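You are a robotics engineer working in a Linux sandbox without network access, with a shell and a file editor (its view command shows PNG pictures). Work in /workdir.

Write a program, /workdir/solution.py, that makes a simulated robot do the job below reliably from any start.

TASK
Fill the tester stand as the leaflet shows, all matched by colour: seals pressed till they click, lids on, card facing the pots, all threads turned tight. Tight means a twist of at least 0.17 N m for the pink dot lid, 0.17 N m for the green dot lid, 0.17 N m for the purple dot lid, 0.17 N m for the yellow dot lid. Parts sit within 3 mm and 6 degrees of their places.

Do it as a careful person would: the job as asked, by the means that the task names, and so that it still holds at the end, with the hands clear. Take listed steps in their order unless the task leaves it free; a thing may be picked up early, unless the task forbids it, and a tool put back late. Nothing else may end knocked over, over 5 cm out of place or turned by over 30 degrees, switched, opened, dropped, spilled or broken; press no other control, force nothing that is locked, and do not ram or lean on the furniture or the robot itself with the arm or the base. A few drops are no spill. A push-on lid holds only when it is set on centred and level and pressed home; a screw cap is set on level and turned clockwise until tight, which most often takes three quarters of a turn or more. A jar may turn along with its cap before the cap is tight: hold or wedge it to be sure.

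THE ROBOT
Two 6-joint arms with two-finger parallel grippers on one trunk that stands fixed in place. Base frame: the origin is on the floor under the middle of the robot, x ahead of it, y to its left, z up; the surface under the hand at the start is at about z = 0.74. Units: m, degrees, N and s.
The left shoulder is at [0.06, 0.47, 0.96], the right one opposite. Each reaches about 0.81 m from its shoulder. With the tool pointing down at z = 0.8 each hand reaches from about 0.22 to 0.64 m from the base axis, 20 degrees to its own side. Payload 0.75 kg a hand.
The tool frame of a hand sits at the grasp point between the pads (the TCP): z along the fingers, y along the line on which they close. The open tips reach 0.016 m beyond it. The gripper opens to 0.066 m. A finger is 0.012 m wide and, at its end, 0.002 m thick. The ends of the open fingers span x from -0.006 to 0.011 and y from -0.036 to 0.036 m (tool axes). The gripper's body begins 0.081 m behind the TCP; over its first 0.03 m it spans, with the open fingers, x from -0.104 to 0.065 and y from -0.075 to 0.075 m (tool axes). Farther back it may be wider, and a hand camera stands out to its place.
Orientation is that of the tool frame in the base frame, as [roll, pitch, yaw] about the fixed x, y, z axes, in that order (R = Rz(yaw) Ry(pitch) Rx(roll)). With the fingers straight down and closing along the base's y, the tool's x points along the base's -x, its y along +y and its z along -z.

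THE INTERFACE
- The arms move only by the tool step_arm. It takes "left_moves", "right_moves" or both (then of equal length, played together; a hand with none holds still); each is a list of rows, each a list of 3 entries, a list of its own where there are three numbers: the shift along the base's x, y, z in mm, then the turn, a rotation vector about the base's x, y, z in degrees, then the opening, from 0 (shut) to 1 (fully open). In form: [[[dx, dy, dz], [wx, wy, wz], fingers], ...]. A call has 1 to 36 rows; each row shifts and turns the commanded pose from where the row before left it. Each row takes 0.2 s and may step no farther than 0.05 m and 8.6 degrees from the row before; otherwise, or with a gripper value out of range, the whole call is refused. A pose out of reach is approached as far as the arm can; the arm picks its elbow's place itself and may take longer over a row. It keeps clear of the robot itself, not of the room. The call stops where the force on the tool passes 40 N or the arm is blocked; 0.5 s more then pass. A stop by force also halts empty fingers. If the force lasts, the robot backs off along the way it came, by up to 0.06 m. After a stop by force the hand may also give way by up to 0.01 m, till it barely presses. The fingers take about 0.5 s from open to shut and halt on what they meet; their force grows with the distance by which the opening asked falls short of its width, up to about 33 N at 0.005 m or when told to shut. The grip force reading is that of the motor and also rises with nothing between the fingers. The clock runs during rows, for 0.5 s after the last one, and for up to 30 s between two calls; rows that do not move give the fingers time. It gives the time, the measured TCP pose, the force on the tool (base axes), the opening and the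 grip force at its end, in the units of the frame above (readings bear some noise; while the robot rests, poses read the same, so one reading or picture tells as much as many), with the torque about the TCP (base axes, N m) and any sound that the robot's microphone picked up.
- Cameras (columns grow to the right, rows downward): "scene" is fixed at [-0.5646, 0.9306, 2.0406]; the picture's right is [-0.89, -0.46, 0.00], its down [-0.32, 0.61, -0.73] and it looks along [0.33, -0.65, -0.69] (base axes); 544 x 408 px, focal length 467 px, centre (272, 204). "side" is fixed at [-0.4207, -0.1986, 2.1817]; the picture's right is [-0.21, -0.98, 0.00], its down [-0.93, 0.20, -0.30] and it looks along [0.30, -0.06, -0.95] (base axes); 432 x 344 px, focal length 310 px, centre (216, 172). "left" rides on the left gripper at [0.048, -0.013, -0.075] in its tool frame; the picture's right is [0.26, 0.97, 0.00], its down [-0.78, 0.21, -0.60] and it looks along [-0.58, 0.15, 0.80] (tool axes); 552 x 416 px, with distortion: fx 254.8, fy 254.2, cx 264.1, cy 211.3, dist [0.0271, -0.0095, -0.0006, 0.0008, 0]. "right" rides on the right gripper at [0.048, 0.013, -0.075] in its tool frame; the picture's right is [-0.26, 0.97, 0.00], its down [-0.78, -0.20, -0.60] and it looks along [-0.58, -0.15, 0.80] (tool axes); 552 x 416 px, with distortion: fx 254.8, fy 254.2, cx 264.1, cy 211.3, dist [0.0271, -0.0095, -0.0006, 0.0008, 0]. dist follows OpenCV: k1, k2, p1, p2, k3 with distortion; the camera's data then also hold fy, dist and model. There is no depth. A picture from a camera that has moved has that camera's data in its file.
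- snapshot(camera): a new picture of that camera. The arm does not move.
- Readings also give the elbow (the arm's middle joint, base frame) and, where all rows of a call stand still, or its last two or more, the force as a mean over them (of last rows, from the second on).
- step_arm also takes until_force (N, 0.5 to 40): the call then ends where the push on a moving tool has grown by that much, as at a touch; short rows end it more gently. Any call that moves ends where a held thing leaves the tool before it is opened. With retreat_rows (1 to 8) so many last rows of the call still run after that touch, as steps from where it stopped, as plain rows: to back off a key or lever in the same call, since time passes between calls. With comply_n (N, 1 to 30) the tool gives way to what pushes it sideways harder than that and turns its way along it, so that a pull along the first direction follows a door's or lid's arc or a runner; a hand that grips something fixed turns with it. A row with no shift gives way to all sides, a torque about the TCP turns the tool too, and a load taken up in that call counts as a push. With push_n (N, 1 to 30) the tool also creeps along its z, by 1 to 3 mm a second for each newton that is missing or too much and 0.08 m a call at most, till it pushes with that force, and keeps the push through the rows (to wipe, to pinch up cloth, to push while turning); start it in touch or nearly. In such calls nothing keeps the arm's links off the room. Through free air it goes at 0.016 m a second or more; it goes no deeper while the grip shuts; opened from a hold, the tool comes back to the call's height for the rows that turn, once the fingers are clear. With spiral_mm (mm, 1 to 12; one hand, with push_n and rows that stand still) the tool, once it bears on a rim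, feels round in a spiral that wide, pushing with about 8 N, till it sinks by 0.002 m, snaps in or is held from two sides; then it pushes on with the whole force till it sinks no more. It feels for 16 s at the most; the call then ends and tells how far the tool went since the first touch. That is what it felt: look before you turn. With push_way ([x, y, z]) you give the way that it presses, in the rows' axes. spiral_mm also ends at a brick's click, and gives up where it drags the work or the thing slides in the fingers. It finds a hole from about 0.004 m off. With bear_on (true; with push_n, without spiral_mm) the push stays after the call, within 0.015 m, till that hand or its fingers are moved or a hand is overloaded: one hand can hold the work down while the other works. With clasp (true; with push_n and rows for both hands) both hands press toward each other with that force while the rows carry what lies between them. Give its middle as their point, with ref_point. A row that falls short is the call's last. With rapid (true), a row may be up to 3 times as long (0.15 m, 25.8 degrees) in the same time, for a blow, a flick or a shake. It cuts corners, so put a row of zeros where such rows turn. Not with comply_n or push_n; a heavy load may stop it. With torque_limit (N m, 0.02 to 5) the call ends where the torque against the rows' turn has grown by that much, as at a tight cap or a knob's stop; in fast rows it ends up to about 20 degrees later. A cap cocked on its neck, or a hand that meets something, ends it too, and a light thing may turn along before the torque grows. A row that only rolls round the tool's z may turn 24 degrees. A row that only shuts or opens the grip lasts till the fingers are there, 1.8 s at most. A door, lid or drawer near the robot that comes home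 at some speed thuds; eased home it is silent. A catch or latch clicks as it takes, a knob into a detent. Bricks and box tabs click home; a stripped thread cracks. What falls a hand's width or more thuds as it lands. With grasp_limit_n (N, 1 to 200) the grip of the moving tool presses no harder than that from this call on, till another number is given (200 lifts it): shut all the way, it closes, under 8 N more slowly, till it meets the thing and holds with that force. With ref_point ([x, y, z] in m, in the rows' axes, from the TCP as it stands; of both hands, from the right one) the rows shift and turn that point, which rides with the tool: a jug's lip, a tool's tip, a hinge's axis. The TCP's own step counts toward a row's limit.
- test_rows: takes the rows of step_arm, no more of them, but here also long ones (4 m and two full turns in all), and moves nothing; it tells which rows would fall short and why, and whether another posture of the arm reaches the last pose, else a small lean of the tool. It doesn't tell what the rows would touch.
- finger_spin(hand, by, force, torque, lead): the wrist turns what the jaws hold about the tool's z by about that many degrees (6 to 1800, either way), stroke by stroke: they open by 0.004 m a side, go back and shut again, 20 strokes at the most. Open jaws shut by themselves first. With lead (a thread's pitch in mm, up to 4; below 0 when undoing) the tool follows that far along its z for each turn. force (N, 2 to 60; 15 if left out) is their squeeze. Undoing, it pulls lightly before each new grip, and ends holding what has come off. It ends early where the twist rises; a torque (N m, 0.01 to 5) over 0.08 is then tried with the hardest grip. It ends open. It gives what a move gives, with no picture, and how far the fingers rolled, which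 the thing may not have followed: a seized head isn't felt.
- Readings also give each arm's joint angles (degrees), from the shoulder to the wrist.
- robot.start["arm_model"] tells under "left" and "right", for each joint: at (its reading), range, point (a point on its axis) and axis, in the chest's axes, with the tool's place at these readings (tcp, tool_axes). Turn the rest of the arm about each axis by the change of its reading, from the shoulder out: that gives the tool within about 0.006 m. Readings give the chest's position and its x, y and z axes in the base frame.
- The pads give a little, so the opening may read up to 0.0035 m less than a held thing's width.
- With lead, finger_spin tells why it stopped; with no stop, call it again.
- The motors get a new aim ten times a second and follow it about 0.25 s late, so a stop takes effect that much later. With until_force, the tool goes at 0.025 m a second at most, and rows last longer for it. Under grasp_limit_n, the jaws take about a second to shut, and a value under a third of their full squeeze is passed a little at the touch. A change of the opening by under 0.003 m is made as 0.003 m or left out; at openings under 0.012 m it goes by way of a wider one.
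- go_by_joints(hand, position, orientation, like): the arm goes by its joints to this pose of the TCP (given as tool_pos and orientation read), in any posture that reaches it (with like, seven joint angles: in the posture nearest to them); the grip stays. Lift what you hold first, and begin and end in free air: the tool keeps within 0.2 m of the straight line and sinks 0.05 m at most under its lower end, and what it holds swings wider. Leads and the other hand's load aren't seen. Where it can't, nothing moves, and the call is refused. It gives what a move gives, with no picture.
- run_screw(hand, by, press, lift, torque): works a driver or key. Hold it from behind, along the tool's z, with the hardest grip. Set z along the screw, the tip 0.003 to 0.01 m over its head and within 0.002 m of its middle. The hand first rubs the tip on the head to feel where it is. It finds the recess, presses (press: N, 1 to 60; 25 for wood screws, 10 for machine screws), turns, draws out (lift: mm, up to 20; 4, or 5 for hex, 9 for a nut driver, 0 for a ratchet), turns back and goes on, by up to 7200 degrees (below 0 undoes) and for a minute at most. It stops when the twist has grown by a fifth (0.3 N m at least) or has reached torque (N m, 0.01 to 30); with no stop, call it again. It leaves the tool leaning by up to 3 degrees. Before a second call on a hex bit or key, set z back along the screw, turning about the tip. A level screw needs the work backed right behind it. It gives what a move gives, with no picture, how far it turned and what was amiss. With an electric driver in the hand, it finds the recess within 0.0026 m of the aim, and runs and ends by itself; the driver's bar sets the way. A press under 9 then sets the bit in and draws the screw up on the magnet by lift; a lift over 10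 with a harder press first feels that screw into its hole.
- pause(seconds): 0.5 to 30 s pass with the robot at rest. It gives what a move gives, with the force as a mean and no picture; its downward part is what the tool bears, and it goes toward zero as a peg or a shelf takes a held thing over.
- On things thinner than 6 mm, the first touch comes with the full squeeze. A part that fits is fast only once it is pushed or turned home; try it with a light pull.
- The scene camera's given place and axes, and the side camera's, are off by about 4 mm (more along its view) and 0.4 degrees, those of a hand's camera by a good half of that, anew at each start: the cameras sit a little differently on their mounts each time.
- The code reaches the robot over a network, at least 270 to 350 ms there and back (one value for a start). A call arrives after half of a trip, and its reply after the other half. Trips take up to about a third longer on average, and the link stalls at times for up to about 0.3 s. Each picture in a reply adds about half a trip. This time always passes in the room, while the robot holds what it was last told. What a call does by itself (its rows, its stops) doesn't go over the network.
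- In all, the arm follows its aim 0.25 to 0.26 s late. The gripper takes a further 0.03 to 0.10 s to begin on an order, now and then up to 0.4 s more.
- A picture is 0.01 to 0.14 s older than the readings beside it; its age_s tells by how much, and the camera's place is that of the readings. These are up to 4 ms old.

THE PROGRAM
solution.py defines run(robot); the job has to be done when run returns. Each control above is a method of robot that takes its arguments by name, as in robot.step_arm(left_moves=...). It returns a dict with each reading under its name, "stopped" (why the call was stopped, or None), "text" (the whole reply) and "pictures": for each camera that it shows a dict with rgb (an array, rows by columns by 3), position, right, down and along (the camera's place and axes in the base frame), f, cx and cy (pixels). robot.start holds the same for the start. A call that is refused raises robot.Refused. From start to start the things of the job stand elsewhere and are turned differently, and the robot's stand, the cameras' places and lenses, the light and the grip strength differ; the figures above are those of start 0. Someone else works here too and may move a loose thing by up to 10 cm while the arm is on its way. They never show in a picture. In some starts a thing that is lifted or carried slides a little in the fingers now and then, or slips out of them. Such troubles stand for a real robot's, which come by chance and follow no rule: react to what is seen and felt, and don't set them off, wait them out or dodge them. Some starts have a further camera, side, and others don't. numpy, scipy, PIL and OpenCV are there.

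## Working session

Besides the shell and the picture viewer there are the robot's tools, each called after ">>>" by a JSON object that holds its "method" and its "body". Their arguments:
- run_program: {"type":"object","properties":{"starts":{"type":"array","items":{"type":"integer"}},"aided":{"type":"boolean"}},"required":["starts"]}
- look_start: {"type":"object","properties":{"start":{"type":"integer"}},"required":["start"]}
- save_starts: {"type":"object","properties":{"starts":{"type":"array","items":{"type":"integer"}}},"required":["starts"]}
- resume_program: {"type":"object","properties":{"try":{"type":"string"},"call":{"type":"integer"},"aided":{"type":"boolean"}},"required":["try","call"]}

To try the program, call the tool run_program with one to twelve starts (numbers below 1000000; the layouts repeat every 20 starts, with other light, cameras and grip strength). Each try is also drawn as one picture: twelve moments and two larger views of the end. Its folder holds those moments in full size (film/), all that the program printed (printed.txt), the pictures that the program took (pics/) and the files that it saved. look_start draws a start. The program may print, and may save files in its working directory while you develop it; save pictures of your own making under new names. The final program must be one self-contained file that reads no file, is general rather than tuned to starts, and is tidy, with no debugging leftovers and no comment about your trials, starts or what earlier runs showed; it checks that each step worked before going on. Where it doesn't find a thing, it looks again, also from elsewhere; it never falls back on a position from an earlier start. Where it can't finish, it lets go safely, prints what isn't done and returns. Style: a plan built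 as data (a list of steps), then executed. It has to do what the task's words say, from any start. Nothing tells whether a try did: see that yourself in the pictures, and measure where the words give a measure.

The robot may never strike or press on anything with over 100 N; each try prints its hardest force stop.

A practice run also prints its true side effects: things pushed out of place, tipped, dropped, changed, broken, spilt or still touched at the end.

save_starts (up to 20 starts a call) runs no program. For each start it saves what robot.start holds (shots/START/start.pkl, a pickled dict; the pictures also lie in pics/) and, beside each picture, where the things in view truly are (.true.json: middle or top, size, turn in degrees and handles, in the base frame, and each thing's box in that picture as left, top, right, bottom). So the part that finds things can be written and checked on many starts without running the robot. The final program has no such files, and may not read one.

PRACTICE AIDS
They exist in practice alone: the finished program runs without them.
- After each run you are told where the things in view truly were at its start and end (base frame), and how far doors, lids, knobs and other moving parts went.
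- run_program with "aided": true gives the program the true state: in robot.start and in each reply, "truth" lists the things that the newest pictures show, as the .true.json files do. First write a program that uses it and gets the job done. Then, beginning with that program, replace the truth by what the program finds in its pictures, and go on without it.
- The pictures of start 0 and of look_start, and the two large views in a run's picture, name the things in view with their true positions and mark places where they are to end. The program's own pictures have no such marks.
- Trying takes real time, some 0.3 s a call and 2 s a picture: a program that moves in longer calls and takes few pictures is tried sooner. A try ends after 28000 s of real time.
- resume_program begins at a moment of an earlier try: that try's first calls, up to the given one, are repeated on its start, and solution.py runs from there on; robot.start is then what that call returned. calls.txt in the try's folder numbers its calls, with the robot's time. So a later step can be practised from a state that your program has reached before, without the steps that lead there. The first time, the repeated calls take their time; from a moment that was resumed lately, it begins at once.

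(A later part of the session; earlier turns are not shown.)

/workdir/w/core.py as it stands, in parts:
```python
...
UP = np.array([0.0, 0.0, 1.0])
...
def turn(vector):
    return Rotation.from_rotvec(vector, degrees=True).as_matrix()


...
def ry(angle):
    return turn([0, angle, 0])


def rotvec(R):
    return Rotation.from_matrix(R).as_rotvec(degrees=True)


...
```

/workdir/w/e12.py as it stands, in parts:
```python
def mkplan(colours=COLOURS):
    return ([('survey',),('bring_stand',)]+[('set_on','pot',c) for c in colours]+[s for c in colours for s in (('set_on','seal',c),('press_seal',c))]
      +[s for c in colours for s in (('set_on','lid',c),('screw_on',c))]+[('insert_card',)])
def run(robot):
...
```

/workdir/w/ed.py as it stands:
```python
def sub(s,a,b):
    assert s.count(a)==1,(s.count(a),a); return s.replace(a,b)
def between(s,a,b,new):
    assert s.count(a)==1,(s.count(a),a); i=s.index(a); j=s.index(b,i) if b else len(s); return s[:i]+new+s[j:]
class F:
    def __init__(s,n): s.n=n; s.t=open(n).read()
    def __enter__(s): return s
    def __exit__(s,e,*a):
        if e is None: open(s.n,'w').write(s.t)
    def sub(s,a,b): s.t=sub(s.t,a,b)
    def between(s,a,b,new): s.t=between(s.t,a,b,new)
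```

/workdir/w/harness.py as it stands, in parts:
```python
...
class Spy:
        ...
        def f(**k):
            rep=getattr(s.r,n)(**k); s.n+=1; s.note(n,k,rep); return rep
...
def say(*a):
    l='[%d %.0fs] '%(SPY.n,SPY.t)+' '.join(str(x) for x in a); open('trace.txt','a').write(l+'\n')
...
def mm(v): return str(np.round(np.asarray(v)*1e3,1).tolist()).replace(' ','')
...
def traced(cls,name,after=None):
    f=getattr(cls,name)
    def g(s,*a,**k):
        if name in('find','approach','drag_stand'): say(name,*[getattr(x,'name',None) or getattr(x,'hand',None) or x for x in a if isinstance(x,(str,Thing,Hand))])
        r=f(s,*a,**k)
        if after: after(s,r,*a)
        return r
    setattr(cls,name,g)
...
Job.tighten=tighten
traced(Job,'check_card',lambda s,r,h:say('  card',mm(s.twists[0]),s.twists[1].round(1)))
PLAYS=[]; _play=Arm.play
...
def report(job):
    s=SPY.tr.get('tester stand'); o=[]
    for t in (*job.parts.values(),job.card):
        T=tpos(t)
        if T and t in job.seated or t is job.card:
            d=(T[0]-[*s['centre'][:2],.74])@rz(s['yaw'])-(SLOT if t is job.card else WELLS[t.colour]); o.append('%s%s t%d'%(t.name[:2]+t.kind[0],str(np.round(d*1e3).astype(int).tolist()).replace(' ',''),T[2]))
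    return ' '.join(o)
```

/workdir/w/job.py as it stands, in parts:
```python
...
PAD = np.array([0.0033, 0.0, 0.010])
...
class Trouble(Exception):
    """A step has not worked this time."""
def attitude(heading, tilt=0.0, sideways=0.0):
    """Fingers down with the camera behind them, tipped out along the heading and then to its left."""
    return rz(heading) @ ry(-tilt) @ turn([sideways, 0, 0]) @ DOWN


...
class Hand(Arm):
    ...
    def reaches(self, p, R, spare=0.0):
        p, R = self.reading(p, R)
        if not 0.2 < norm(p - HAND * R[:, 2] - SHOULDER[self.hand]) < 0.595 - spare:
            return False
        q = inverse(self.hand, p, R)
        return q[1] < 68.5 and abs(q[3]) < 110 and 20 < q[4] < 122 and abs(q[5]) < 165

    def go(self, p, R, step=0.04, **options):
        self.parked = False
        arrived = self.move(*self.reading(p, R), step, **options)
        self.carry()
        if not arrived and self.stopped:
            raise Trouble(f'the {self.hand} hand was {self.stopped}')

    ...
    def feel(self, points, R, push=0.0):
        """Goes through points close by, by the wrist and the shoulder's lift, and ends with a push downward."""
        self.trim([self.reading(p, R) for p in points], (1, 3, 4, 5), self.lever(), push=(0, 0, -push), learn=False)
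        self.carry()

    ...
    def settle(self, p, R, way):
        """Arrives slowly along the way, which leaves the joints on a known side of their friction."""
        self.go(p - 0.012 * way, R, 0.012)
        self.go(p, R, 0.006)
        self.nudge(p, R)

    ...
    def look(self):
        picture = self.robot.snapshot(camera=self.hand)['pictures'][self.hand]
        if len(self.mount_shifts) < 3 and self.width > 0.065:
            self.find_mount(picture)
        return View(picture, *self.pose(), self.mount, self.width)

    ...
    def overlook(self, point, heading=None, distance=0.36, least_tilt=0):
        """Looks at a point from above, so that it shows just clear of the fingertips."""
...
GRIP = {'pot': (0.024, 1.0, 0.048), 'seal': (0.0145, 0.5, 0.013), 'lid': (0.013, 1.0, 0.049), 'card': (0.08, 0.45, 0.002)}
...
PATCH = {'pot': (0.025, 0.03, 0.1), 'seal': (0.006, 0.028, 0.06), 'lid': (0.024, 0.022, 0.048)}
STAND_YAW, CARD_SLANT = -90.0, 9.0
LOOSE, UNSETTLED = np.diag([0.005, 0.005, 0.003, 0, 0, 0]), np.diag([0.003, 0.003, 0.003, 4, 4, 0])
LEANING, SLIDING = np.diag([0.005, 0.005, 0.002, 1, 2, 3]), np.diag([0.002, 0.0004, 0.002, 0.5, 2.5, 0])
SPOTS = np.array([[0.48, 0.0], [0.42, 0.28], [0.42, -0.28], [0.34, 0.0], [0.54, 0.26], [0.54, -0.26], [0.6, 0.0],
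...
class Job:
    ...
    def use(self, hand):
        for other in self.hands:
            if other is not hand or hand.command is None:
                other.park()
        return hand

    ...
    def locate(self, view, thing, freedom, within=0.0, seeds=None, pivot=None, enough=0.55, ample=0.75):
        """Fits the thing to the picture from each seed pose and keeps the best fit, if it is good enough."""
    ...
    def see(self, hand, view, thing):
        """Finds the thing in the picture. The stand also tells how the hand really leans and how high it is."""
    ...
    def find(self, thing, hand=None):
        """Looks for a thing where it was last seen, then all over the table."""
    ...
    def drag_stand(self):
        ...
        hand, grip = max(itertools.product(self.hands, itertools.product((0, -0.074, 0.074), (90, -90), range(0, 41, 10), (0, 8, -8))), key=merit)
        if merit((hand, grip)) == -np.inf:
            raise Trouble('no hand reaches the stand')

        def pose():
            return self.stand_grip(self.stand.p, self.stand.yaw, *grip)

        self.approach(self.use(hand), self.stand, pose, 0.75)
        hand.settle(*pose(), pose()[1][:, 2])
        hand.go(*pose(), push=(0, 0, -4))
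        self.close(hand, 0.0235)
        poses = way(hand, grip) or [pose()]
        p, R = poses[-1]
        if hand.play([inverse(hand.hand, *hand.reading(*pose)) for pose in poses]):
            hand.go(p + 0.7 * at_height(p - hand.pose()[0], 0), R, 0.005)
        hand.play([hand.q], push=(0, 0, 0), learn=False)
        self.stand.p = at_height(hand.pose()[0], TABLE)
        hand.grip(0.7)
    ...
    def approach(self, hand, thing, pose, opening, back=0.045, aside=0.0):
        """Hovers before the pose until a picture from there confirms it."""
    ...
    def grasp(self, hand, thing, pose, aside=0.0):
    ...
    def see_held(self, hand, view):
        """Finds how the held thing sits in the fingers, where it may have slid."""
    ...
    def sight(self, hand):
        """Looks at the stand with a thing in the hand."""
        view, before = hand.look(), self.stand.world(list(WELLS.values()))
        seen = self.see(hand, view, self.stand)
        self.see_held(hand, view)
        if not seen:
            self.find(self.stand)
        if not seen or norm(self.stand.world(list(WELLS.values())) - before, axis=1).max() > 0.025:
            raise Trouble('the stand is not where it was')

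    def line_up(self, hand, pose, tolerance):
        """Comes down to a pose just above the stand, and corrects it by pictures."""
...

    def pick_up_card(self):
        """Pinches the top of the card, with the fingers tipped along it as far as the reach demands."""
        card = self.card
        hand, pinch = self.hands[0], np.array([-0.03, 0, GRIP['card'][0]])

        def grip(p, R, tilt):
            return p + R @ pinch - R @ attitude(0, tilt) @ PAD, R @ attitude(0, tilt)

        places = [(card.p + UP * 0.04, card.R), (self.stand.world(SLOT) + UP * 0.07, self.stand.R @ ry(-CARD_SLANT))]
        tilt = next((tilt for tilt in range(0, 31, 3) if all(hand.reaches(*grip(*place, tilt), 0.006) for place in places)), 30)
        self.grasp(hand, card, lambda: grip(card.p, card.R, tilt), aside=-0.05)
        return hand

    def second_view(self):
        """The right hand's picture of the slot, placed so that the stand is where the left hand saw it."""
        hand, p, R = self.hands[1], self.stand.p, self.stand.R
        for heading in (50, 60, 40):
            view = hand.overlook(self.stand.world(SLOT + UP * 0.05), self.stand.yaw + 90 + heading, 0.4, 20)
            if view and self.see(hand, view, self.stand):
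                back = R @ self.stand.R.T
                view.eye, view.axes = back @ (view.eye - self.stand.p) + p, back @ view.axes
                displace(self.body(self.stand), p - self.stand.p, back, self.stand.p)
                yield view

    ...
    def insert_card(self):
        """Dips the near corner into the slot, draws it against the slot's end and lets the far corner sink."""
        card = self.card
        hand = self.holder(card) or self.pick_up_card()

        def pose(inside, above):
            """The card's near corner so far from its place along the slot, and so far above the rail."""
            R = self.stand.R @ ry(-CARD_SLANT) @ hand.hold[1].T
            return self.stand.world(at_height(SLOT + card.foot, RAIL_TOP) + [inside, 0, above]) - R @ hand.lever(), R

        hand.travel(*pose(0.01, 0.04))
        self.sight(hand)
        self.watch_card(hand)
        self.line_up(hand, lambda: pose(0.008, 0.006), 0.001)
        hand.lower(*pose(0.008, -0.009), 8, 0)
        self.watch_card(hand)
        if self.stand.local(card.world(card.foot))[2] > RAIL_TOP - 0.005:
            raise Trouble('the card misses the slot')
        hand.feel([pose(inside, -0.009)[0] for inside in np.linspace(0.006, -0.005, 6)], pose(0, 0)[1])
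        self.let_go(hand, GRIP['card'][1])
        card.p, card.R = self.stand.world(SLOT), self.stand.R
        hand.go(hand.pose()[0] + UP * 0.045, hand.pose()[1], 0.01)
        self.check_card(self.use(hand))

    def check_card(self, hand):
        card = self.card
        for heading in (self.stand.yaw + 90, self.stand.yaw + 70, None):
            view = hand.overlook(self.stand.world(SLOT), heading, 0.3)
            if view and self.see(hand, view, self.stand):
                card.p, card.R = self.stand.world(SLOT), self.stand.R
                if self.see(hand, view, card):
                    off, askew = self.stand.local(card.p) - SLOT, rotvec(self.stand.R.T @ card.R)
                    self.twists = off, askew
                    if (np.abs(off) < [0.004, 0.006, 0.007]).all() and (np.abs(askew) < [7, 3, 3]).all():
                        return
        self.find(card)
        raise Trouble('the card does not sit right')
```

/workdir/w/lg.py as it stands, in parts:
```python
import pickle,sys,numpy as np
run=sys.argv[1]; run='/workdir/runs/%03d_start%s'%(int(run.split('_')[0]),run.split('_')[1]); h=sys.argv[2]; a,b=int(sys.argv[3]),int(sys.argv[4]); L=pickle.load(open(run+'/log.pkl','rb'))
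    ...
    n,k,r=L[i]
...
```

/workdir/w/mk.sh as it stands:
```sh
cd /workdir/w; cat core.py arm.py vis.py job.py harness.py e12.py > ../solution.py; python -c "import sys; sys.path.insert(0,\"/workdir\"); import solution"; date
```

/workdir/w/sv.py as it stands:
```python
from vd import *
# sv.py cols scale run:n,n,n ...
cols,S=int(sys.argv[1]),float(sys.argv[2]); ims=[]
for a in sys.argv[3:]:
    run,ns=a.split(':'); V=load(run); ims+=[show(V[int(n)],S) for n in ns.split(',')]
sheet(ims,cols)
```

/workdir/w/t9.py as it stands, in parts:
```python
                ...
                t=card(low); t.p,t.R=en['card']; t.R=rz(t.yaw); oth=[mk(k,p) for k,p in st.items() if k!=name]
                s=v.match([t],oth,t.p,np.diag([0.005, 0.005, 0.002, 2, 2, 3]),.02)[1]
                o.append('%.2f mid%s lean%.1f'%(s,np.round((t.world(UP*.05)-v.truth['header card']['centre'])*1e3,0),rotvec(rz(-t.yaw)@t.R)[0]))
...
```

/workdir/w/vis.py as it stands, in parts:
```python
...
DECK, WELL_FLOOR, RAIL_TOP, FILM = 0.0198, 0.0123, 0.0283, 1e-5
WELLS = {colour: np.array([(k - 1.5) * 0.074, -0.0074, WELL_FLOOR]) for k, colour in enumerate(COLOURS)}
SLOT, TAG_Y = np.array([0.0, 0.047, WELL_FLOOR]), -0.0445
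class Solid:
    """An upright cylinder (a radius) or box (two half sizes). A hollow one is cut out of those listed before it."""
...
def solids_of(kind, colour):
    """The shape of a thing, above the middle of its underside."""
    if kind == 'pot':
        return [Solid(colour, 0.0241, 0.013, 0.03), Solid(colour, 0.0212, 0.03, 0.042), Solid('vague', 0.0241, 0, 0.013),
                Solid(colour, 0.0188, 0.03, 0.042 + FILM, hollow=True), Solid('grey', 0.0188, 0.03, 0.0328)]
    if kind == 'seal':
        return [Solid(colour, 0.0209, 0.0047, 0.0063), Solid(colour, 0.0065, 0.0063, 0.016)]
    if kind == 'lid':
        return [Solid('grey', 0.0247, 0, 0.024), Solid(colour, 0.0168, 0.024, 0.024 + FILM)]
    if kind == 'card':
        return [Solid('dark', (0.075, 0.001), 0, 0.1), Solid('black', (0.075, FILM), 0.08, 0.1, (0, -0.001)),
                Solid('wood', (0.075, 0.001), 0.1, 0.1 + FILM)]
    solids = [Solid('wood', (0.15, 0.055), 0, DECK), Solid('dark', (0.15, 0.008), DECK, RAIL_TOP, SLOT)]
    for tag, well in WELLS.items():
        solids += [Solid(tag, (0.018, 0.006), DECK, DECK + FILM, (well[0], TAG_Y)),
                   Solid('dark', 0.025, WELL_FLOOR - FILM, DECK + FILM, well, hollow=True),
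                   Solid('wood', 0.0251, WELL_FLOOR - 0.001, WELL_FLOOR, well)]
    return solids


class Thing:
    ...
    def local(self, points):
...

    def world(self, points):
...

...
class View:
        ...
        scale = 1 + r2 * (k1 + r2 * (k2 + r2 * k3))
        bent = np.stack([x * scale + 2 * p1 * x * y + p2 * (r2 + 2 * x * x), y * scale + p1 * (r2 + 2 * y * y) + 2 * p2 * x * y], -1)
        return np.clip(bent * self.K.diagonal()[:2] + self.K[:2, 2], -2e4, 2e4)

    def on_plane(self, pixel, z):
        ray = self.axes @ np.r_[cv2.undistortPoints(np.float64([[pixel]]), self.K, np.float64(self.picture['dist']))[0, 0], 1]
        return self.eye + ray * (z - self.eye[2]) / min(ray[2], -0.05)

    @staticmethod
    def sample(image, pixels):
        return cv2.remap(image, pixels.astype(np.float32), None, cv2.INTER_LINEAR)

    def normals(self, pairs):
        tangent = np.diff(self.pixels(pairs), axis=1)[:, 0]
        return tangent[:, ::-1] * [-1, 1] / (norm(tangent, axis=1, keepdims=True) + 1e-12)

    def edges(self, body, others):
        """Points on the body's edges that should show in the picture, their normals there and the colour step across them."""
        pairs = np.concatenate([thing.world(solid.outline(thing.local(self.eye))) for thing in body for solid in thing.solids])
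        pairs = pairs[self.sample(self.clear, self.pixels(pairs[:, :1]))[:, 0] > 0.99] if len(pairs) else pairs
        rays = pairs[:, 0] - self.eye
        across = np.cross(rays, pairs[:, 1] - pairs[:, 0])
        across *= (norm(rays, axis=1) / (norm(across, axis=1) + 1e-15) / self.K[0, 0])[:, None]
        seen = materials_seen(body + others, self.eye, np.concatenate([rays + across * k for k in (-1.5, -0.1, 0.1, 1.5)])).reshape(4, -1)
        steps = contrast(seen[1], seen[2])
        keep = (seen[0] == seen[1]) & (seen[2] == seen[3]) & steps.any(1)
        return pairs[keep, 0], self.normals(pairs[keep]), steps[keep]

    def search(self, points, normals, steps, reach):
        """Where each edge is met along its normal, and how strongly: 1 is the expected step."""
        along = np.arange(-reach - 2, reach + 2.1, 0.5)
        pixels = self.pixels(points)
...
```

```bash
cd /workdir/w; cat > p.py <<'EOF'
from ed import *
with F('vis.py') as f:
    f.between("    if kind == 'card':\n        return [Solid('dark'","    solids = [Solid('wood'","""    if kind == 'card':
        return [Solid('dark', (0.075, 0.001), 0.012, 0.1), Solid('vague', (0.075, 0.001), 0, 0.012),
                Solid('black', (0.075, FILM), 0.08, 0.1, (0, -0.001)), Solid('wood', (0.075, 0.001), 0.1, 0.1 + FILM)]
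""")
with F('job.py') as f:
    f.sub("np.diag([0.005, 0.005, 0.002, 1, 2, 3])","np.diag([0.005, 0.005, 0.002, 2, 2, 3])")
    f.between("    def pick_up_card","    def second_view",'''    @staticmethod
    def card_grip(p, R, tilt):
        """The pose of fingers that pinch the top of a card, tipped along it."""
        axes = R @ attitude(0, tilt)
        return p + R @ [-0.03, 0, GRIP['card'][0]] - axes @ PAD, axes

    def card_tilt(self, hand, *places):
        return next((tilt for tilt in range(0, 37, 3) if all(hand.reaches(*self.card_grip(*place, tilt), 0.006) for place in places)), 36)

    def pick_up_card(self):
        card, hand = self.card, self.hands[0]
        tilt = self.card_tilt(hand, (card.p + UP * 0.04, card.R), (self.stand.world(SLOT + UP * 0.07), self.stand.R @ ry(-CARD_SLANT)))
        self.grasp(hand, card, lambda: self.card_grip(card.p, card.R, tilt), aside=-0.05)
        return hand

''')
    f.between("        card.p, card.R = self.stand.world(SLOT), self.stand.R\n        hand.go(hand.pose()[0] + UP * 0.045",None,'''        hand.go(hand.pose()[0] + UP * 0.045, hand.pose()[1], 0.01)
        self.card_offset(hand)

    def card_offset(self, hand):
        """Makes sure that the card is down in the slot, and tells how far its middle leans to the rear."""
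        card = self.card
        for heading in (self.stand.yaw + 90, self.stand.yaw + 70, None):
            view = self.use(hand).overlook(self.stand.world(SLOT), heading, 0.3, 10)
            if view and self.see(hand, view, self.stand):
                card.p, card.R = self.stand.world(SLOT), self.stand.R
                if self.locate(view, card, np.kron(np.eye(2), card.R) @ SLOTTED, 0.02, enough=0.62) is not None:
                    off, askew = self.stand.local(card.world(UP * 0.05)) - SLOT - UP * 0.05, rotvec(self.stand.R.T @ card.R)
                    self.twists = off, askew
                    if abs(off[0]) < 0.004 and abs(off[2]) < 0.005 and (np.abs(askew) < [8, 3, 3]).all():
                        return off[1]
        self.find(card)
        raise Trouble('the card does not sit right')

    def straighten_card(self):
        """Tips a leaning card just past upright with one finger, so that it rests flat on the side of the slot."""
        hand = self.hands[0]
        offset = self.card_offset(hand)
        if abs(offset) > 0.002:
            tilt = self.card_tilt(hand, (self.stand.world(SLOT + UP * 0.05), self.stand.R))

            def pose():
                return self.card_grip(self.stand.world(SLOT - [0, 0.008 * np.sign(offset), 0]), self.stand.R, tilt)

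            self.approach(hand, self.stand, pose, 0.67)
            hand.settle(*pose(), pose()[1][:, 2])
            self.line_up(hand, pose, 0.001)
            for opening in np.linspace(0.47, 0.22, 6):
                hand.grip(opening, 1)
            hand.grip(0.67)
            hand.go(hand.pose()[0] + UP * 0.045, hand.pose()[1], 0.01)
            if abs(self.card_offset(hand)) > 0.0024:
                raise Trouble('the card still leans')
''')
    f.sub("STAND_YAW, CARD_SLANT","SLOTTED = np.diag([0.005, 0.0005, 0.004, 4, 4, 0.5])\nSTAND_YAW, CARD_SLANT")
    f.sub("""        view, before = hand.look(), self.stand.world(list(WELLS.values()))
        seen = self.see(hand, view, self.stand)
        self.see_held(hand, view)
""","""        view, before = hand.look(), self.stand.world(list(WELLS.values()))
        seen = self.see(hand, view, self.stand)
        if hand.held:
            self.see_held(hand, view)
""")
    f.sub('"""Looks at the stand with a thing in the hand."""','"""Looks at the stand, and at what the hand holds."""')
    f.sub("            hand.settle(*pose(), pose()[1][:, 2])\n            self.line_up(hand, pose, 0.001)","            self.line_up(hand, pose, 0.001)")
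with F('harness.py') as f:
    f.sub("traced(Job,'check_card'","traced(Job,'card_offset'")
with F('e12.py') as f:
    f.sub("[('insert_card',)]","[('insert_card',),('straighten_card',)]")
EOF
python p.py; sh mk.sh
```

```text
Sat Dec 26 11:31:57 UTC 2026
```

>>> {"method": "resume_program", "body": {"try": "runs/021_start17", "call": 553, "aided": true}}

```text
start 17: the program ran to its end; ended at 1030 s after 104 calls; force stops 0; side effects: none; picture: runs/023_start17/film.png
truly, at the start (base frame, m): tester stand middle [0.602, 0.046, 0.754], turned -89.0 degrees; pink pot middle [0.537, 0.352, 0.765], turned -91.0 degrees; green pot middle [0.453, 0.354, 0.765], turned -91.0 degrees; purple pot middle [0.557, 0.264, 0.765], turned -136.0 degrees; yellow pot middle [0.452, 0.27, 0.765], turned -91.0 degrees; header card middle [0.61, 0.309, 0.794], turned -91.0 degrees; pink seal middle [0.637, -0.182, 0.752], turned 87.0 degrees; pink dot lid middle [0.495, -0.26, 0.756], turned 87.0 degrees; green seal middle [0.43, -0.173, 0.752], turned 87.0 degrees; green dot lid middle [0.633, -0.266, 0.756], turned 87.0 degrees; purple seal middle [0.568, -0.179, 0.752], turned 87.0 degrees; purple dot lid middle [0.426, -0.257, 0.756], turned 87.0 degrees; yellow seal middle [0.499, -0.176, 0.752], turned 87.0 degrees; yellow dot lid middle [0.564, -0.263, 0.756], turned 87.0 degrees; lid tray middle [0.531, -0.22, 0.745], turned -93.0 degrees
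truly, at the end (base frame, m): tester stand middle [0.388, 0.049, 0.754], turned -91.0 degrees; pink pot middle [0.382, 0.16, 0.773], turned 104.0 degrees; green pot middle [0.381, 0.086, 0.773], turned 112.0 degrees; purple pot middle [0.38, 0.011, 0.773], turned -129.0 degrees; yellow pot middle [0.379, -0.063, 0.773], turned 133.0 degrees; header card middle [0.43, 0.049, 0.802], turned -91.0 degrees; pink dot lid middle [0.382, 0.16, 0.796], turned 146.0 degrees; green dot lid middle [0.381, 0.086, 0.796], turned 128.0 degrees; purple dot lid middle [0.38, 0.011, 0.796], turned -130.0 degrees; yellow dot lid middle [0.379, -0.063, 0.796], turned 131.0 degrees; microwave door middle [0.106, -0.686, 1.04], turned to 0.0 degrees (shut 0.0, open 100.0); pot tray middle [0.512, 0.31, 0.75], turned -90.0 degrees; lid tray middle [0.531, -0.22, 0.745], turned -93.0 degrees
truly, parts that move: microwave door turns from 0 (shut) to 100 (open) degrees: 0 at the start, 0 to 0 on the way, 0 at the end
('straighten_card',) the card still leans
('straighten_card',) the card still leans
('straighten_card',) the stand is not where it was
('straighten_card',) the stand is not where it was
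657 pip[0,-1,0] t0 grp[0,0,0] t0 pup[1,0,0] t0 yep[1,0,0] t0 pil[0,-1,32] t0 grl[0,0,32] t0 pul[1,0,32] t0 yel[1,0,32] t0 cac[-1,-5,0] t6
```

```bash
cd /workdir/w; cut -c1-140 ../runs/023_start17/trace.txt | grep -v held; python lg.py 23_17 left 580 620 'header card' | grep -v snap| cut -c1-150 | uniq -f2
```

```text
[553 869s] ===== 22 insert_card
[555 872s] approach left card
[558 877s]   l see card [0.82] d[-4.9,-4.4,-0.6] tilt3.1 err[-5.9,4.8,-0.9] yaw1.6
[558 877s]   q [-13.  36.  70.  -3.  73.  74.] left lean[3.2 2.2 0.1] roll3.3 rise-3.3
[562 883s]   settled off [-0.2,1.0,-5.0]
[569 892s]   l see stand [0.93] d[1.0,-2.2,0.7] tilt0.3 err[-1.9,-0.7,0.7] yaw1.5
[571 895s]   r see stand [0.98] d[-2.6,-0.2,-0.3] tilt0.3 err[-3.7,-1.4,-0.3] yaw0.0
[571 895s]   r see card [0.9] d[0.1,2.7,-7.1] tilt8.9 err[0.5,-6.3,-0.6] yaw0.9
[574 899s]   l see stand [0.92] d[1.0,-0.7,0.2] tilt0.2 err[-0.2,-1.9,0.2] yaw1.7
[576 901s]   l see stand [0.92] d[-0.1,0.0,-0.3] tilt0.0 err[-0.6,-2.1,-0.3] yaw1.7
[578 903s]   l see stand [0.91] d[0.1,0.1,-0.1] tilt0.0 err[-0.5,-2.0,-0.1] yaw1.6
[580 905s]   l see stand [0.93] d[-1.2,-0.4,0.4] tilt0.2 err[-1.7,-2.5,0.4] yaw1.6
[584 910s]   r see stand [0.97] d[-4.7,2.5,0.0] tilt0.1 err[-6.0,0.1,0.0] yaw0.1
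[584 910s]   r see card [0.87] d[0.0,-0.9,-0.4] tilt9.2 err[0.6,-7.1,-2.5] yaw1.6
[587 917s]   z 0.8540
[591 925s]   l see stand [0.98] d[-5.5,1.6,-1.5] tilt0.3 err[-5.8,-1.8,-1.5] yaw1.2
[591 925s]   l see card [0.96] d[-4.0,-0.5,1.8] tilt1.9 err[-5.9,-2.8,2.1] yaw1.1
[591 925s]   card [0.7,-5.6,1.8] [ 1.9  0.3 -0.1]
[591 925s] ===== 23 straighten_card
[593 928s]   l see stand [0.98] d[0.3,0.7,-0.1] tilt0.1 err[-4.7,-1.8,-0.1] yaw1.2
[593 928s]   l see card [0.99] d[-4.0,-0.3,1.5] tilt1.8 err[-5.9,-2.0,1.8] yaw1.1
[593 928s]   card [0.6,-5.5,1.5] [ 1.8  0.4 -0.1]
[593 928s] approach left stand
[596 934s]   l see stand [0.87] d[3.1,-0.7,0.7] tilt0.3 err[-1.8,-2.5,0.7] yaw1.4
[596 934s]   q [-45.  42.  58.  -4.  78.  42.] left lean[3.5 1.7 0.1] roll3.3 rise-3.3
[599 937s]   l see stand [0.66] d[1.2,-2.2,1.8] tilt0.4 err[-0.5,-4.1,1.8] yaw1.6
[601 939s]   l see stand [0.6] d[-0.5,1.2,-2.1] tilt0.2 err[-1.3,-2.3,-2.1] yaw1.7
[612 956s]   l see stand [0.98] d[-4.1,1.7,-0.3] tilt0.4 err[-5.4,-0.9,-0.3] yaw1.0
[612 956s]   l see card [0.93] d[8.1,2.4,-4.6] tilt1.9 err[-1.0,0.1,-4.3] yaw1.3
[612 956s]   card [-1.8,9.6,-4.7] [-1.8  0.7  0.3]
[612 956s] TROUBLE the card still leans
[614 961s]   z 0.9442
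[616 962s]   l see stand [0.98] d[0.1,0.5,0.1] tilt0.1 err[-4.9,-1.7,0.1] yaw1.3
[616 962s]   l see card [0.96] d[8.1,2.3,-4.5] tilt1.7 err[-1.0,0.7,-4.2] yaw1.6
[616 962s]   card [-1.7,9.5,-4.5] [-1.6  0.6  0.3]
[616 962s] approach left stand
[619 968s]   l see stand [0.91] d[3.2,-1.1,-0.1] tilt0.3 err[-1.9,-2.9,-0.1] yaw1.5
[619 968s]   q [-46.  40.  62.  -4.  77.  41.] left lean[3.6 1.7 0.1] roll3.3 rise-2.6
[622 972s]   l see stand [0.92] d[0.2,-0.3,0.1] tilt0.3 err[-1.5,-2.5,0.1] yaw1.8
[633 989s]   l see stand [0.98] d[-3.0,0.5,0.2] tilt0.1 err[-4.4,-2.5,0.2] yaw1.1
[633 989s]   l see card [0.86] d[-9.9,-1.6,4.0] tilt2.6 err[-9.8,-3.8,4.3] yaw0.9
[633 989s]   card [2.0,-12.1,4.0] [ 2.5  0.6 -0.2]
[633 989s] TROUBLE the card still leans
[635 994s]   z 0.9437
[637 995s]   l see stand [0.99] d[1.3,0.4,0.1] tilt0.2 err[-3.5,-1.9,0.1] yaw1.3
[637 995s]   l see card [0.87] d[-10.1,-1.5,3.8] tilt2.4 err[-9.4,-2.9,4.1] yaw1.2
[637 995s]   card [2.0,-12.1,3.7] [ 2.3  0.6 -0.2]
[637 995s] approach left stand
[640 1001s]   l see stand [0.68, 0.57] d[2.1,-0.9,1.3] tilt0.3 err[-2.2,-2.6,1.3] yaw1.1
[640 1001s]   q [-45.  42.  58.  -3.  78.  42.] left lean[3.5 1.8 0.1] roll3.3 rise-3.9
[643 1005s]   l see stand [0.38] NO
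[643 1005s] find stand
[646 1010s]   l see stand [0.95] d[-1.5,0.6,-1.1] tilt0.1 err[-3.4,-1.3,-1.1] yaw0.8
[646 1010s] TROUBLE the stand is not where it was
[648 1014s]   z 1.0007
[650 1016s]   l see stand [0.98] d[-2.1,0.5,-0.1] tilt0.5 err[-5.5,-0.2,-0.1] yaw1.2
[650 1016s]   l see card [0.98] d[-8.0,-1.5,4.2] tilt3.7 err[-8.6,-3.2,4.5] yaw1.0
[650 1016s]   card [1.9,-11.2,4.1] [ 3.6  0.5 -0.2]
[650 1016s] approach left stand
[653 1022s]   l see stand [0.47, 0.09] NO
[653 1022s] find stand
[655 1026s]   l see stand [0.97] d[3.5,-1.3,0.8] tilt0.5 err[-2.1,-3.2,0.8] yaw0.7
[655 1026s] TROUBLE the stand is not where it was
[657 1030s]   z 0.9985
[657 1030s] pip[0,-1,0] t0 grp[0,0,0] t0 pup[1,0,0] t0 yep[1,0,0] t0 pil[0,-1,32] t0 grl[0,0,32] t0 pul[1,0,32] t0 yel[1,0,32] t0 cac[-1,-5,
581 907 [0.4344,0.079,0.8701] [-178.3,12.6,93.8] w0.8 F [0, 1, 2] -0.07    [0.434, 0.047, 0.831] y-91 t8
582 909 [0.4345,0.0786,0.8595] [-178.0,12.3,94.1] w0.8 F [-3, 2, 2] 0.01    [0.434, 0.046, 0.821] y-91 t8
583 910 [0.4346,0.0786,0.8593] [-178.0,12.3,94.1] w0.8 F [-1, 1, 1] 0.05    [0.434, 0.046, 0.821] y-91 t8
585 914 [0.433,0.0857,0.8585] [-178.3,10.1,94.3] w0.8 F [6, -6, -3] -0.04    [0.433, 0.055, 0.819] y-91 t6
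586 915 [0.4332,0.0858,0.8584] [-178.4,10.1,94.2] w0.8 F [5, -4, -1] -0.06    [0.434, 0.055, 0.819] y-91 t6
587 917 [0.4326,0.0872,0.8581] [-178.3,9.7,94.1] w29.8 F [1, -1, -1] 0.01    [0.432, 0.049, 0.802] y-91 t3
588 919 [0.4326,0.0887,0.8978] [-178.0,9.1,94.3] w29.8 F [1, -1, -3] -0.04    [0.432, 0.049, 0.802] y-91 t3
589 921 [0.4329,0.0885,0.8993] [-178.1,9.2,94.3] w29.8 F [1, -1, -3] -0.06    [0.432, 0.049, 0.802] y-91 t3
590 925 [0.3429,0.0586,0.9524] [-175.9,8.8,-175.4] w65.8 F [5, -7, 0] -0.06    [0.432, 0.049, 0.802] y-91 t3
592 928 [0.3403,0.0616,0.9468] [-176.5,8.4,-175.4] w65.8 F [1, -1, 2] -0.07    [0.432, 0.049, 0.802] y-91 t3
594 933 [0.4373,0.0746,0.8962] [-178.2,3.4,93.5] w43.8 F [-8, 6, 0] 0.06    [0.432, 0.049, 0.802] y-91 t3
595 934 [0.4373,0.0742,0.8863] [-178.3,3.7,93.5] w43.8 F [2, -1, 2] 0.04    [0.432, 0.049, 0.802] y-91 t3
597 936 [0.4393,0.073,0.8506] [-178.3,3.7,93.4] w43.8 F [-1, -2, 2] -0.05    [0.432, 0.049, 0.802] y-91 t3
598 937 [0.4406,0.0743,0.8436] [-178.3,3.6,93.6] w43.8 F [-1, 1, 2] 0.03    [0.432, 0.049, 0.802] y-91 t3
600 939 [0.4415,0.0744,0.8412] [-178.5,3.6,93.6] w43.8 F [-4, 3, 1] -0.07    [0.432, 0.049, 0.802] y-91 t3
602 941 [0.4418,0.0723,0.8412] [-178.5,4.2,94.0] w43.8 F [1, -2, 2] -0.08    [0.432, 0.049, 0.802] y-91 t3
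603 942 [0.4408,0.0738,0.8401] [-178.2,3.8,94.0] w30.7 F [-5, 5, 0] -0.01    [0.432, 0.049, 0.802] y-91 t3
604 943 [0.4421,0.0725,0.8393] [-178.6,4.2,94.0] w27.8 F [3, -3, 1] -0.04    [0.432, 0.049, 0.802] y-91 t3
605 945 [0.4416,0.0728,0.8391] [-178.4,4.1,94.1] w24.8 F [0, 0, 1] -0.04    [0.439, 0.049, 0.802] y-91 t6
606 946 [0.4407,0.0736,0.8388] [-178.2,4.0,94.1] w20.8 F [-3, 2, 0] -0.06    [0.439, 0.049, 0.802] y-91 t6
607 948 [0.4411,0.074,0.8387] [-178.3,3.9,94.1] w17.8 F [0, 0, 0] -0.06    [0.439, 0.049, 0.802] y-91 t6
608 949 [0.4417,0.0743,0.8385] [-178.4,3.7,94.2] w14.7 F [-1, 2, 1] -0.06    [0.439, 0.049, 0.802] y-91 t6
609 951 [0.441,0.0733,0.8385] [-178.2,4.1,94.4] w43.8 F [0, -1, 1] -0.01    [0.439, 0.049, 0.802] y-91 t6
610 953 [0.4407,0.0744,0.8792] [-177.8,3.7,94.5] w43.8 F [0, -1, -3] -0.05    [0.439, 0.049, 0.802] y-91 t6
611 956 [0.3431,0.0609,0.95] [-175.6,8.4,-175.3] w65.8 F [5, -7, 0] -0.05    [0.439, 0.049, 0.802] y-91 t6
613 959 [0.3429,0.0612,0.9469] [-175.4,8.6,-175.1] w65.8 F [4, -6, 0] -0.06    [0.439, 0.049, 0.802] y-91 t6
614 961 [0.3432,0.0616,0.947] [-175.5,8.7,-175.1] w65.8 F [2, -3, 0] -0.05    [0.439, 0.049, 0.802] y-91 t6
615 962 [0.3392,0.0605,0.9502] [-176.1,8.4,-175.7] w65.8 F [-4, 6, -2] 0.05    [0.439, 0.049, 0.802] y-91 t6
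617 967 [0.4211,0.0742,0.8982] [-178.0,3.3,93.4] w43.8 F [-7, 6, 0] 0.04    [0.439, 0.049, 0.802] y-91 t6
618 968 [0.4217,0.0739,0.8895] [-178.1,3.3,93.5] w43.8 F [0, 0, 1] -0.07    [0.439, 0.049, 0.802] y-91 t6
620 970 [0.4245,0.0727,0.8524] [-178.2,3.5,93.4] w43.8 F [0, -2, 3] 0.06    [0.439, 0.049, 0.802] y-91 t6
```

```bash
cd /workdir/w; python sv.py 2 1.1 23_17:591,599,643,653
```

```text
(no output)
```

View /workdir/w/a.png

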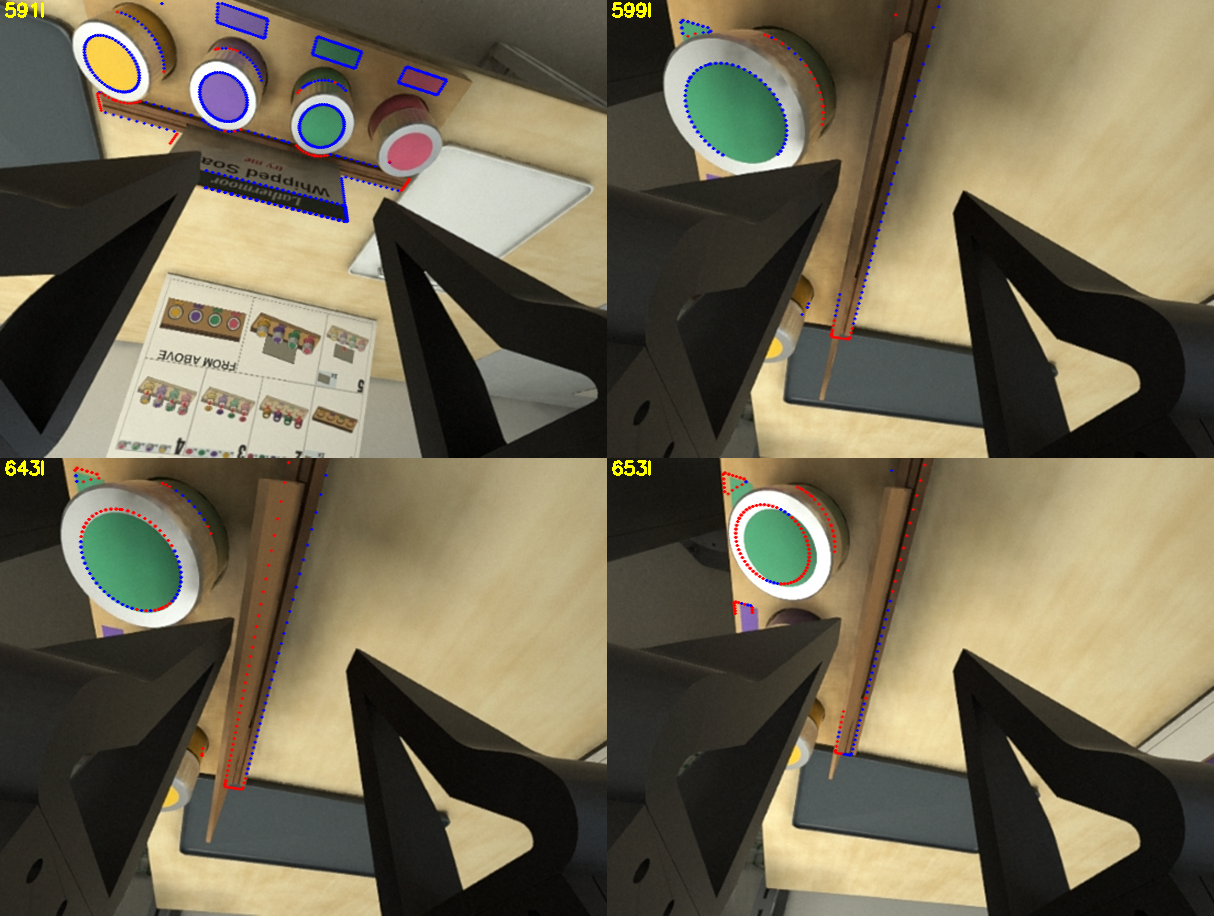

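```bash
cd /workdir/w; cat > p.py <<'EOF'
from ed import *
with F('job.py') as f:
    f.between("        self.card_offset(hand)\n\n    def card_offset",None,'''        self.card_lean()

    def card_lean(self):
        """Makes sure that the card is down in the slot, and tells how far it leans to the rear."""
        card = self.card
        for view in self.second_view():
            slot, R = self.stand.world(SLOT), self.stand.R
            seeds = [(slot, R @ turn([lean, 0, 0])) for lean in (0, 5, -5)]
            if self.locate(view, card, np.kron(np.eye(2), R) @ SLOTTED, 0, seeds, enough=0.55, ample=0.9) is not None:
                off, askew = (card.p - slot) @ R, rotvec(R.T @ card.R)
                self.twists = off, askew
                if abs(off[0]) > 0.004 or off[2] > 0.005 or abs(askew[1]) > 2.5:
                    raise Trouble('the card is not down in the slot')
                self.locate(view, card, np.kron(np.eye(2), R) @ (SLOTTED * [0.3, 1, 0.1, 1, 0, 1]), 0, [(slot, R @ turn([askew[0], 0, 0]))])
                return -rotvec(R.T @ card.R)[0]
        self.find(card)
        raise Trouble('the card is not in the slot')

    def straighten_card(self):
        """Tips a leaning card right over, which sets its foot against one side of the slot, and then back flat onto that side."""
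        lean = self.card_lean()
        if abs(lean) < 2.2:
            return
        hand, start = self.use(self.hands[0]), 0.0016 * abs(lean)
        tilt = self.card_tilt(hand, (self.stand.world(SLOT + UP * 0.05), self.stand.R))

        def pose(over=start):
            return self.card_grip(self.stand.world(SLOT + [0, over * np.sign(lean), 0]), self.stand.R, tilt)

        self.approach(hand, self.stand, pose, 0.25)
        self.line_up(hand, pose, 0.001)
        for first, last in itertools.pairwise((start, 0.0155, -0.006, -0.0086)):
            hand.feel([pose(over)[0] for over in np.linspace(first, last, int(abs(last - first) / 0.001) + 2)], pose()[1])
        hand.grip(0.45)
        hand.go(hand.pose()[0] + UP * 0.045, hand.pose()[1], 0.01)
        if abs(self.card_lean()) > 2.6:
            raise Trouble('the card still leans')
''')
    f.sub("SLOTTED = np.diag([0.005, 0.0005, 0.004, 4, 4, 0.5])","SLOTTED = np.diag([0.005, 0.0003, 0.004, 4, 4, 0.2])")
    f.sub("for first, last in itertools.pairwise((start, 0.0155, -0.006, -0.0086)):","for first, last in ((start, 0.0155), (0.0155, -0.006), (-0.006, -0.0086)):")
with F('harness.py') as f:
    f.sub("traced(Job,'card_offset',lambda s,r,h:say('  card',mm(s.twists[0]),s.twists[1].round(1)))","traced(Job,'card_lean',lambda s,r:say('  card',mm(s.twists[0]),s.twists[1].round(1),'lean %.1f'%r,'true',report(s).split('cac')[1]))")
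EOF
python p.py; sh mk.sh
```

```text
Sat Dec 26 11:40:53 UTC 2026
```

>>> {"method": "resume_program", "body": {"try": "runs/021_start17", "call": 553, "aided": true}}

```text
start 17: the program ran to its end; ended at 953 s after 55 calls; force stops 0; side effects: none; picture: runs/024_start17/film.png
truly, at the start (base frame, m): tester stand middle [0.602, 0.046, 0.754], turned -89.0 degrees; pink pot middle [0.537, 0.352, 0.765], turned -91.0 degrees; green pot middle [0.453, 0.354, 0.765], turned -91.0 degrees; purple pot middle [0.557, 0.264, 0.765], turned -136.0 degrees; yellow pot middle [0.452, 0.27, 0.765], turned -91.0 degrees; header card middle [0.61, 0.309, 0.794], turned -91.0 degrees; pink seal middle [0.637, -0.182, 0.752], turned 87.0 degrees; pink dot lid middle [0.495, -0.26, 0.756], turned 87.0 degrees; green seal middle [0.43, -0.173, 0.752], turned 87.0 degrees; green dot lid middle [0.633, -0.266, 0.756], turned 87.0 degrees; purple seal middle [0.568, -0.179, 0.752], turned 87.0 degrees; purple dot lid middle [0.426, -0.257, 0.756], turned 87.0 degrees; yellow seal middle [0.499, -0.176, 0.752], turned 87.0 degrees; yellow dot lid middle [0.564, -0.263, 0.756], turned 87.0 degrees; lid tray middle [0.531, -0.22, 0.745], turned -93.0 degrees
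truly, at the end (base frame, m): tester stand middle [0.389, 0.048, 0.754], turned -91.0 degrees; pink pot middle [0.383, 0.16, 0.773], turned 103.0 degrees; green pot middle [0.381, 0.086, 0.773], turned 111.0 degrees; purple pot middle [0.38, 0.011, 0.773], turned -130.0 degrees; yellow pot middle [0.379, -0.064, 0.773], turned 133.0 degrees; header card middle [0.435, 0.048, 0.802], turned -91.0 degrees; pink dot lid middle [0.383, 0.16, 0.796], turned 145.0 degrees; green dot lid middle [0.381, 0.086, 0.796], turned 128.0 degrees; purple dot lid middle [0.38, 0.011, 0.796], turned -130.0 degrees; yellow dot lid middle [0.379, -0.064, 0.796], turned 130.0 degrees; pot tray middle [0.513, 0.31, 0.75], turned -90.0 degrees; lid tray middle [0.531, -0.22, 0.745], turned -93.0 degrees; tester leaflet middle [0.855, 0.126, 0.873], turned -95.0 degrees
truly, parts that move: microwave door turns from 0 (shut) to 100 (open) degrees: 0 at the start, 0 to 0 on the way, 0 at the end
608 pip[-1,-1,0] t0 grp[-1,-1,0] t0 pup[0,-1,0] t0 yep[1,-1,0] t0 pil[-1,-1,32] t0 grl[-1,-1,32] t0 pul[0,-1,32] t0 yel[1,-1,32] t0 cac[-1,-1,0] t0
```

```bash
cd /workdir/w; cut -c1-140 ../runs/024_start17/trace.txt | grep -v held | tail -n +14 | head -40; python lg.py 24_17 left 594 612 'header card' | grep -v snap| cut -c1-150 | uniq -f2
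```

```text
[586 916s]   r see stand [0.98] d[-3.0,2.2,0.6] tilt0.2 err[-4.4,0.2,0.6] yaw0.0
[586 916s]   r see card [0.97] d[0.8,-1.5,-14.7] tilt3.1 err[-3.4,-1.3,0.1] yaw1.5
[586 916s]   r see card [0.95] d[-0.0,0.3,0.2] tilt3.0 err[-3.4,-1.0,0.3] yaw1.5
[586 916s]   card [-0.3,0.0,-0.2] [-3.1 -0.5 -0. ] lean 3.0 true [-1,2,0] t3
[586 916s] ===== 23 straighten_card
[588 919s]   r see stand [0.97] d[-4.0,1.6,-0.2] tilt0.0 err[-5.4,-0.4,-0.2] yaw0.1
[588 919s]   r see card [0.98] d[0.0,-0.2,-0.4] tilt3.3 err[-3.4,-1.2,-0.1] yaw1.5
[588 919s]   r see card [0.98] d[-0.0,0.2,0.4] tilt3.1 err[-3.4,-1.0,0.3] yaw1.5
[588 919s]   card [-0.4,0.0,-0.4] [-3.2 -0.5 -0. ] lean 3.1 true [-1,2,0] t3
[589 923s] approach left stand
[591 924s]   l see stand [0.87] d[-2.5,-0.2,-0.5] tilt0.4 err[-3.9,-2.2,-0.5] yaw1.2
[591 924s]   q [-45.  42.  58.  -3.  78.  42.] left lean[3.6 1.8 0.1] roll3.3 rise-2.4
[594 928s]   l see stand [0.94] d[1.6,-0.4,0.1] tilt0.2 err[-1.6,-2.1,0.1] yaw1.4
[596 930s]   l see stand [0.95] d[0.2,-0.3,0.1] tilt0.1 err[-1.6,-2.7,0.1] yaw1.6
[598 932s]   l see stand [0.96] d[0.1,0.1,-0.0] tilt0.1 err[-1.4,-2.6,-0.0] yaw1.7
[600 934s]   l see stand [0.93] d[-0.3,0.4,0.1] tilt0.0 err[-1.6,-2.3,0.1] yaw1.7
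[608 952s]   r see stand [0.98] d[-4.7,-0.0,-1.3] tilt0.2 err[-6.3,-2.4,-1.3] yaw0.1
[608 952s]   r see card [0.79, 0.8, 0.79] d[-0.1,-0.6,1.9] tilt1.5 err[-0.6,-1.6,2.2] yaw1.7
[608 952s]   r see card [0.79] d[-0.0,0.8,-1.8] tilt0.6 err[-0.6,-0.9,0.3] yaw1.7
[608 952s]   card [-0.1,0.0,1.9] [ 1.4 -0.6  0. ] lean -0.6 true [-1,-1,0] t0
[608 952s] pip[-1,-1,0] t0 grp[-1,-1,0] t0 pup[0,-1,0] t0 yep[1,-1,0] t0 pil[-1,-1,32] t0 grl[-1,-1,32] t0 pul[0,-1,32] t0 yel[1,-1,32] t0 c
595 930 [0.4408,0.0715,0.8425] [-179.2,4.2,93.4] w16.8 F [2, -2, 2] -0.05    [0.438, 0.048, 0.802] y-91 t3
597 932 [0.4408,0.0717,0.8422] [-179.1,4.2,93.9] w16.8 F [1, 0, 1] -0.11    [0.438, 0.048, 0.802] y-91 t3
599 934 [0.4405,0.0722,0.842] [-179.1,4.1,93.9] w16.8 F [0, 0, 2] -0.08    [0.438, 0.048, 0.802] y-91 t3
601 936 [0.4405,0.0723,0.8418] [-179.1,4.1,93.9] w16.8 F [1, 0, 0] -0.06    [0.438, 0.048, 0.802] y-91 t3
602 939 [0.4491,0.0728,0.8448] [178.5,4.2,93.9] w17.0 F [0, 0, -2] -0.05    [0.44, 0.048, 0.802] y-91 t7
603 944 [0.4293,0.0723,0.8464] [-175.8,4.1,94.0] w16.8 F [1, -2, -2] 0.05    [0.436, 0.048, 0.802] y-91 t2
604 946 [0.4281,0.0719,0.8448] [-175.2,4.2,94.2] w16.8 F [-1, 0, 1] -0.04    [0.435, 0.048, 0.802] y-91 t0
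605 948 [0.4277,0.0726,0.844] [-175.1,3.9,94.2] w29.8 F [-3, 2, 1] 0.04    [0.435, 0.048, 0.802] y-91 t0
606 950 [0.4276,0.0736,0.885] [-175.0,3.7,94.2] w29.8 F [-1, -1, -3] -0.07    [0.435, 0.048, 0.802] y-91 t0
607 952 [0.4281,0.0733,0.8863] [-175.0,3.8,94.2] w29.8 F [2, -3, -2] -0.02    [0.435, 0.048, 0.802] y-91 t0
```

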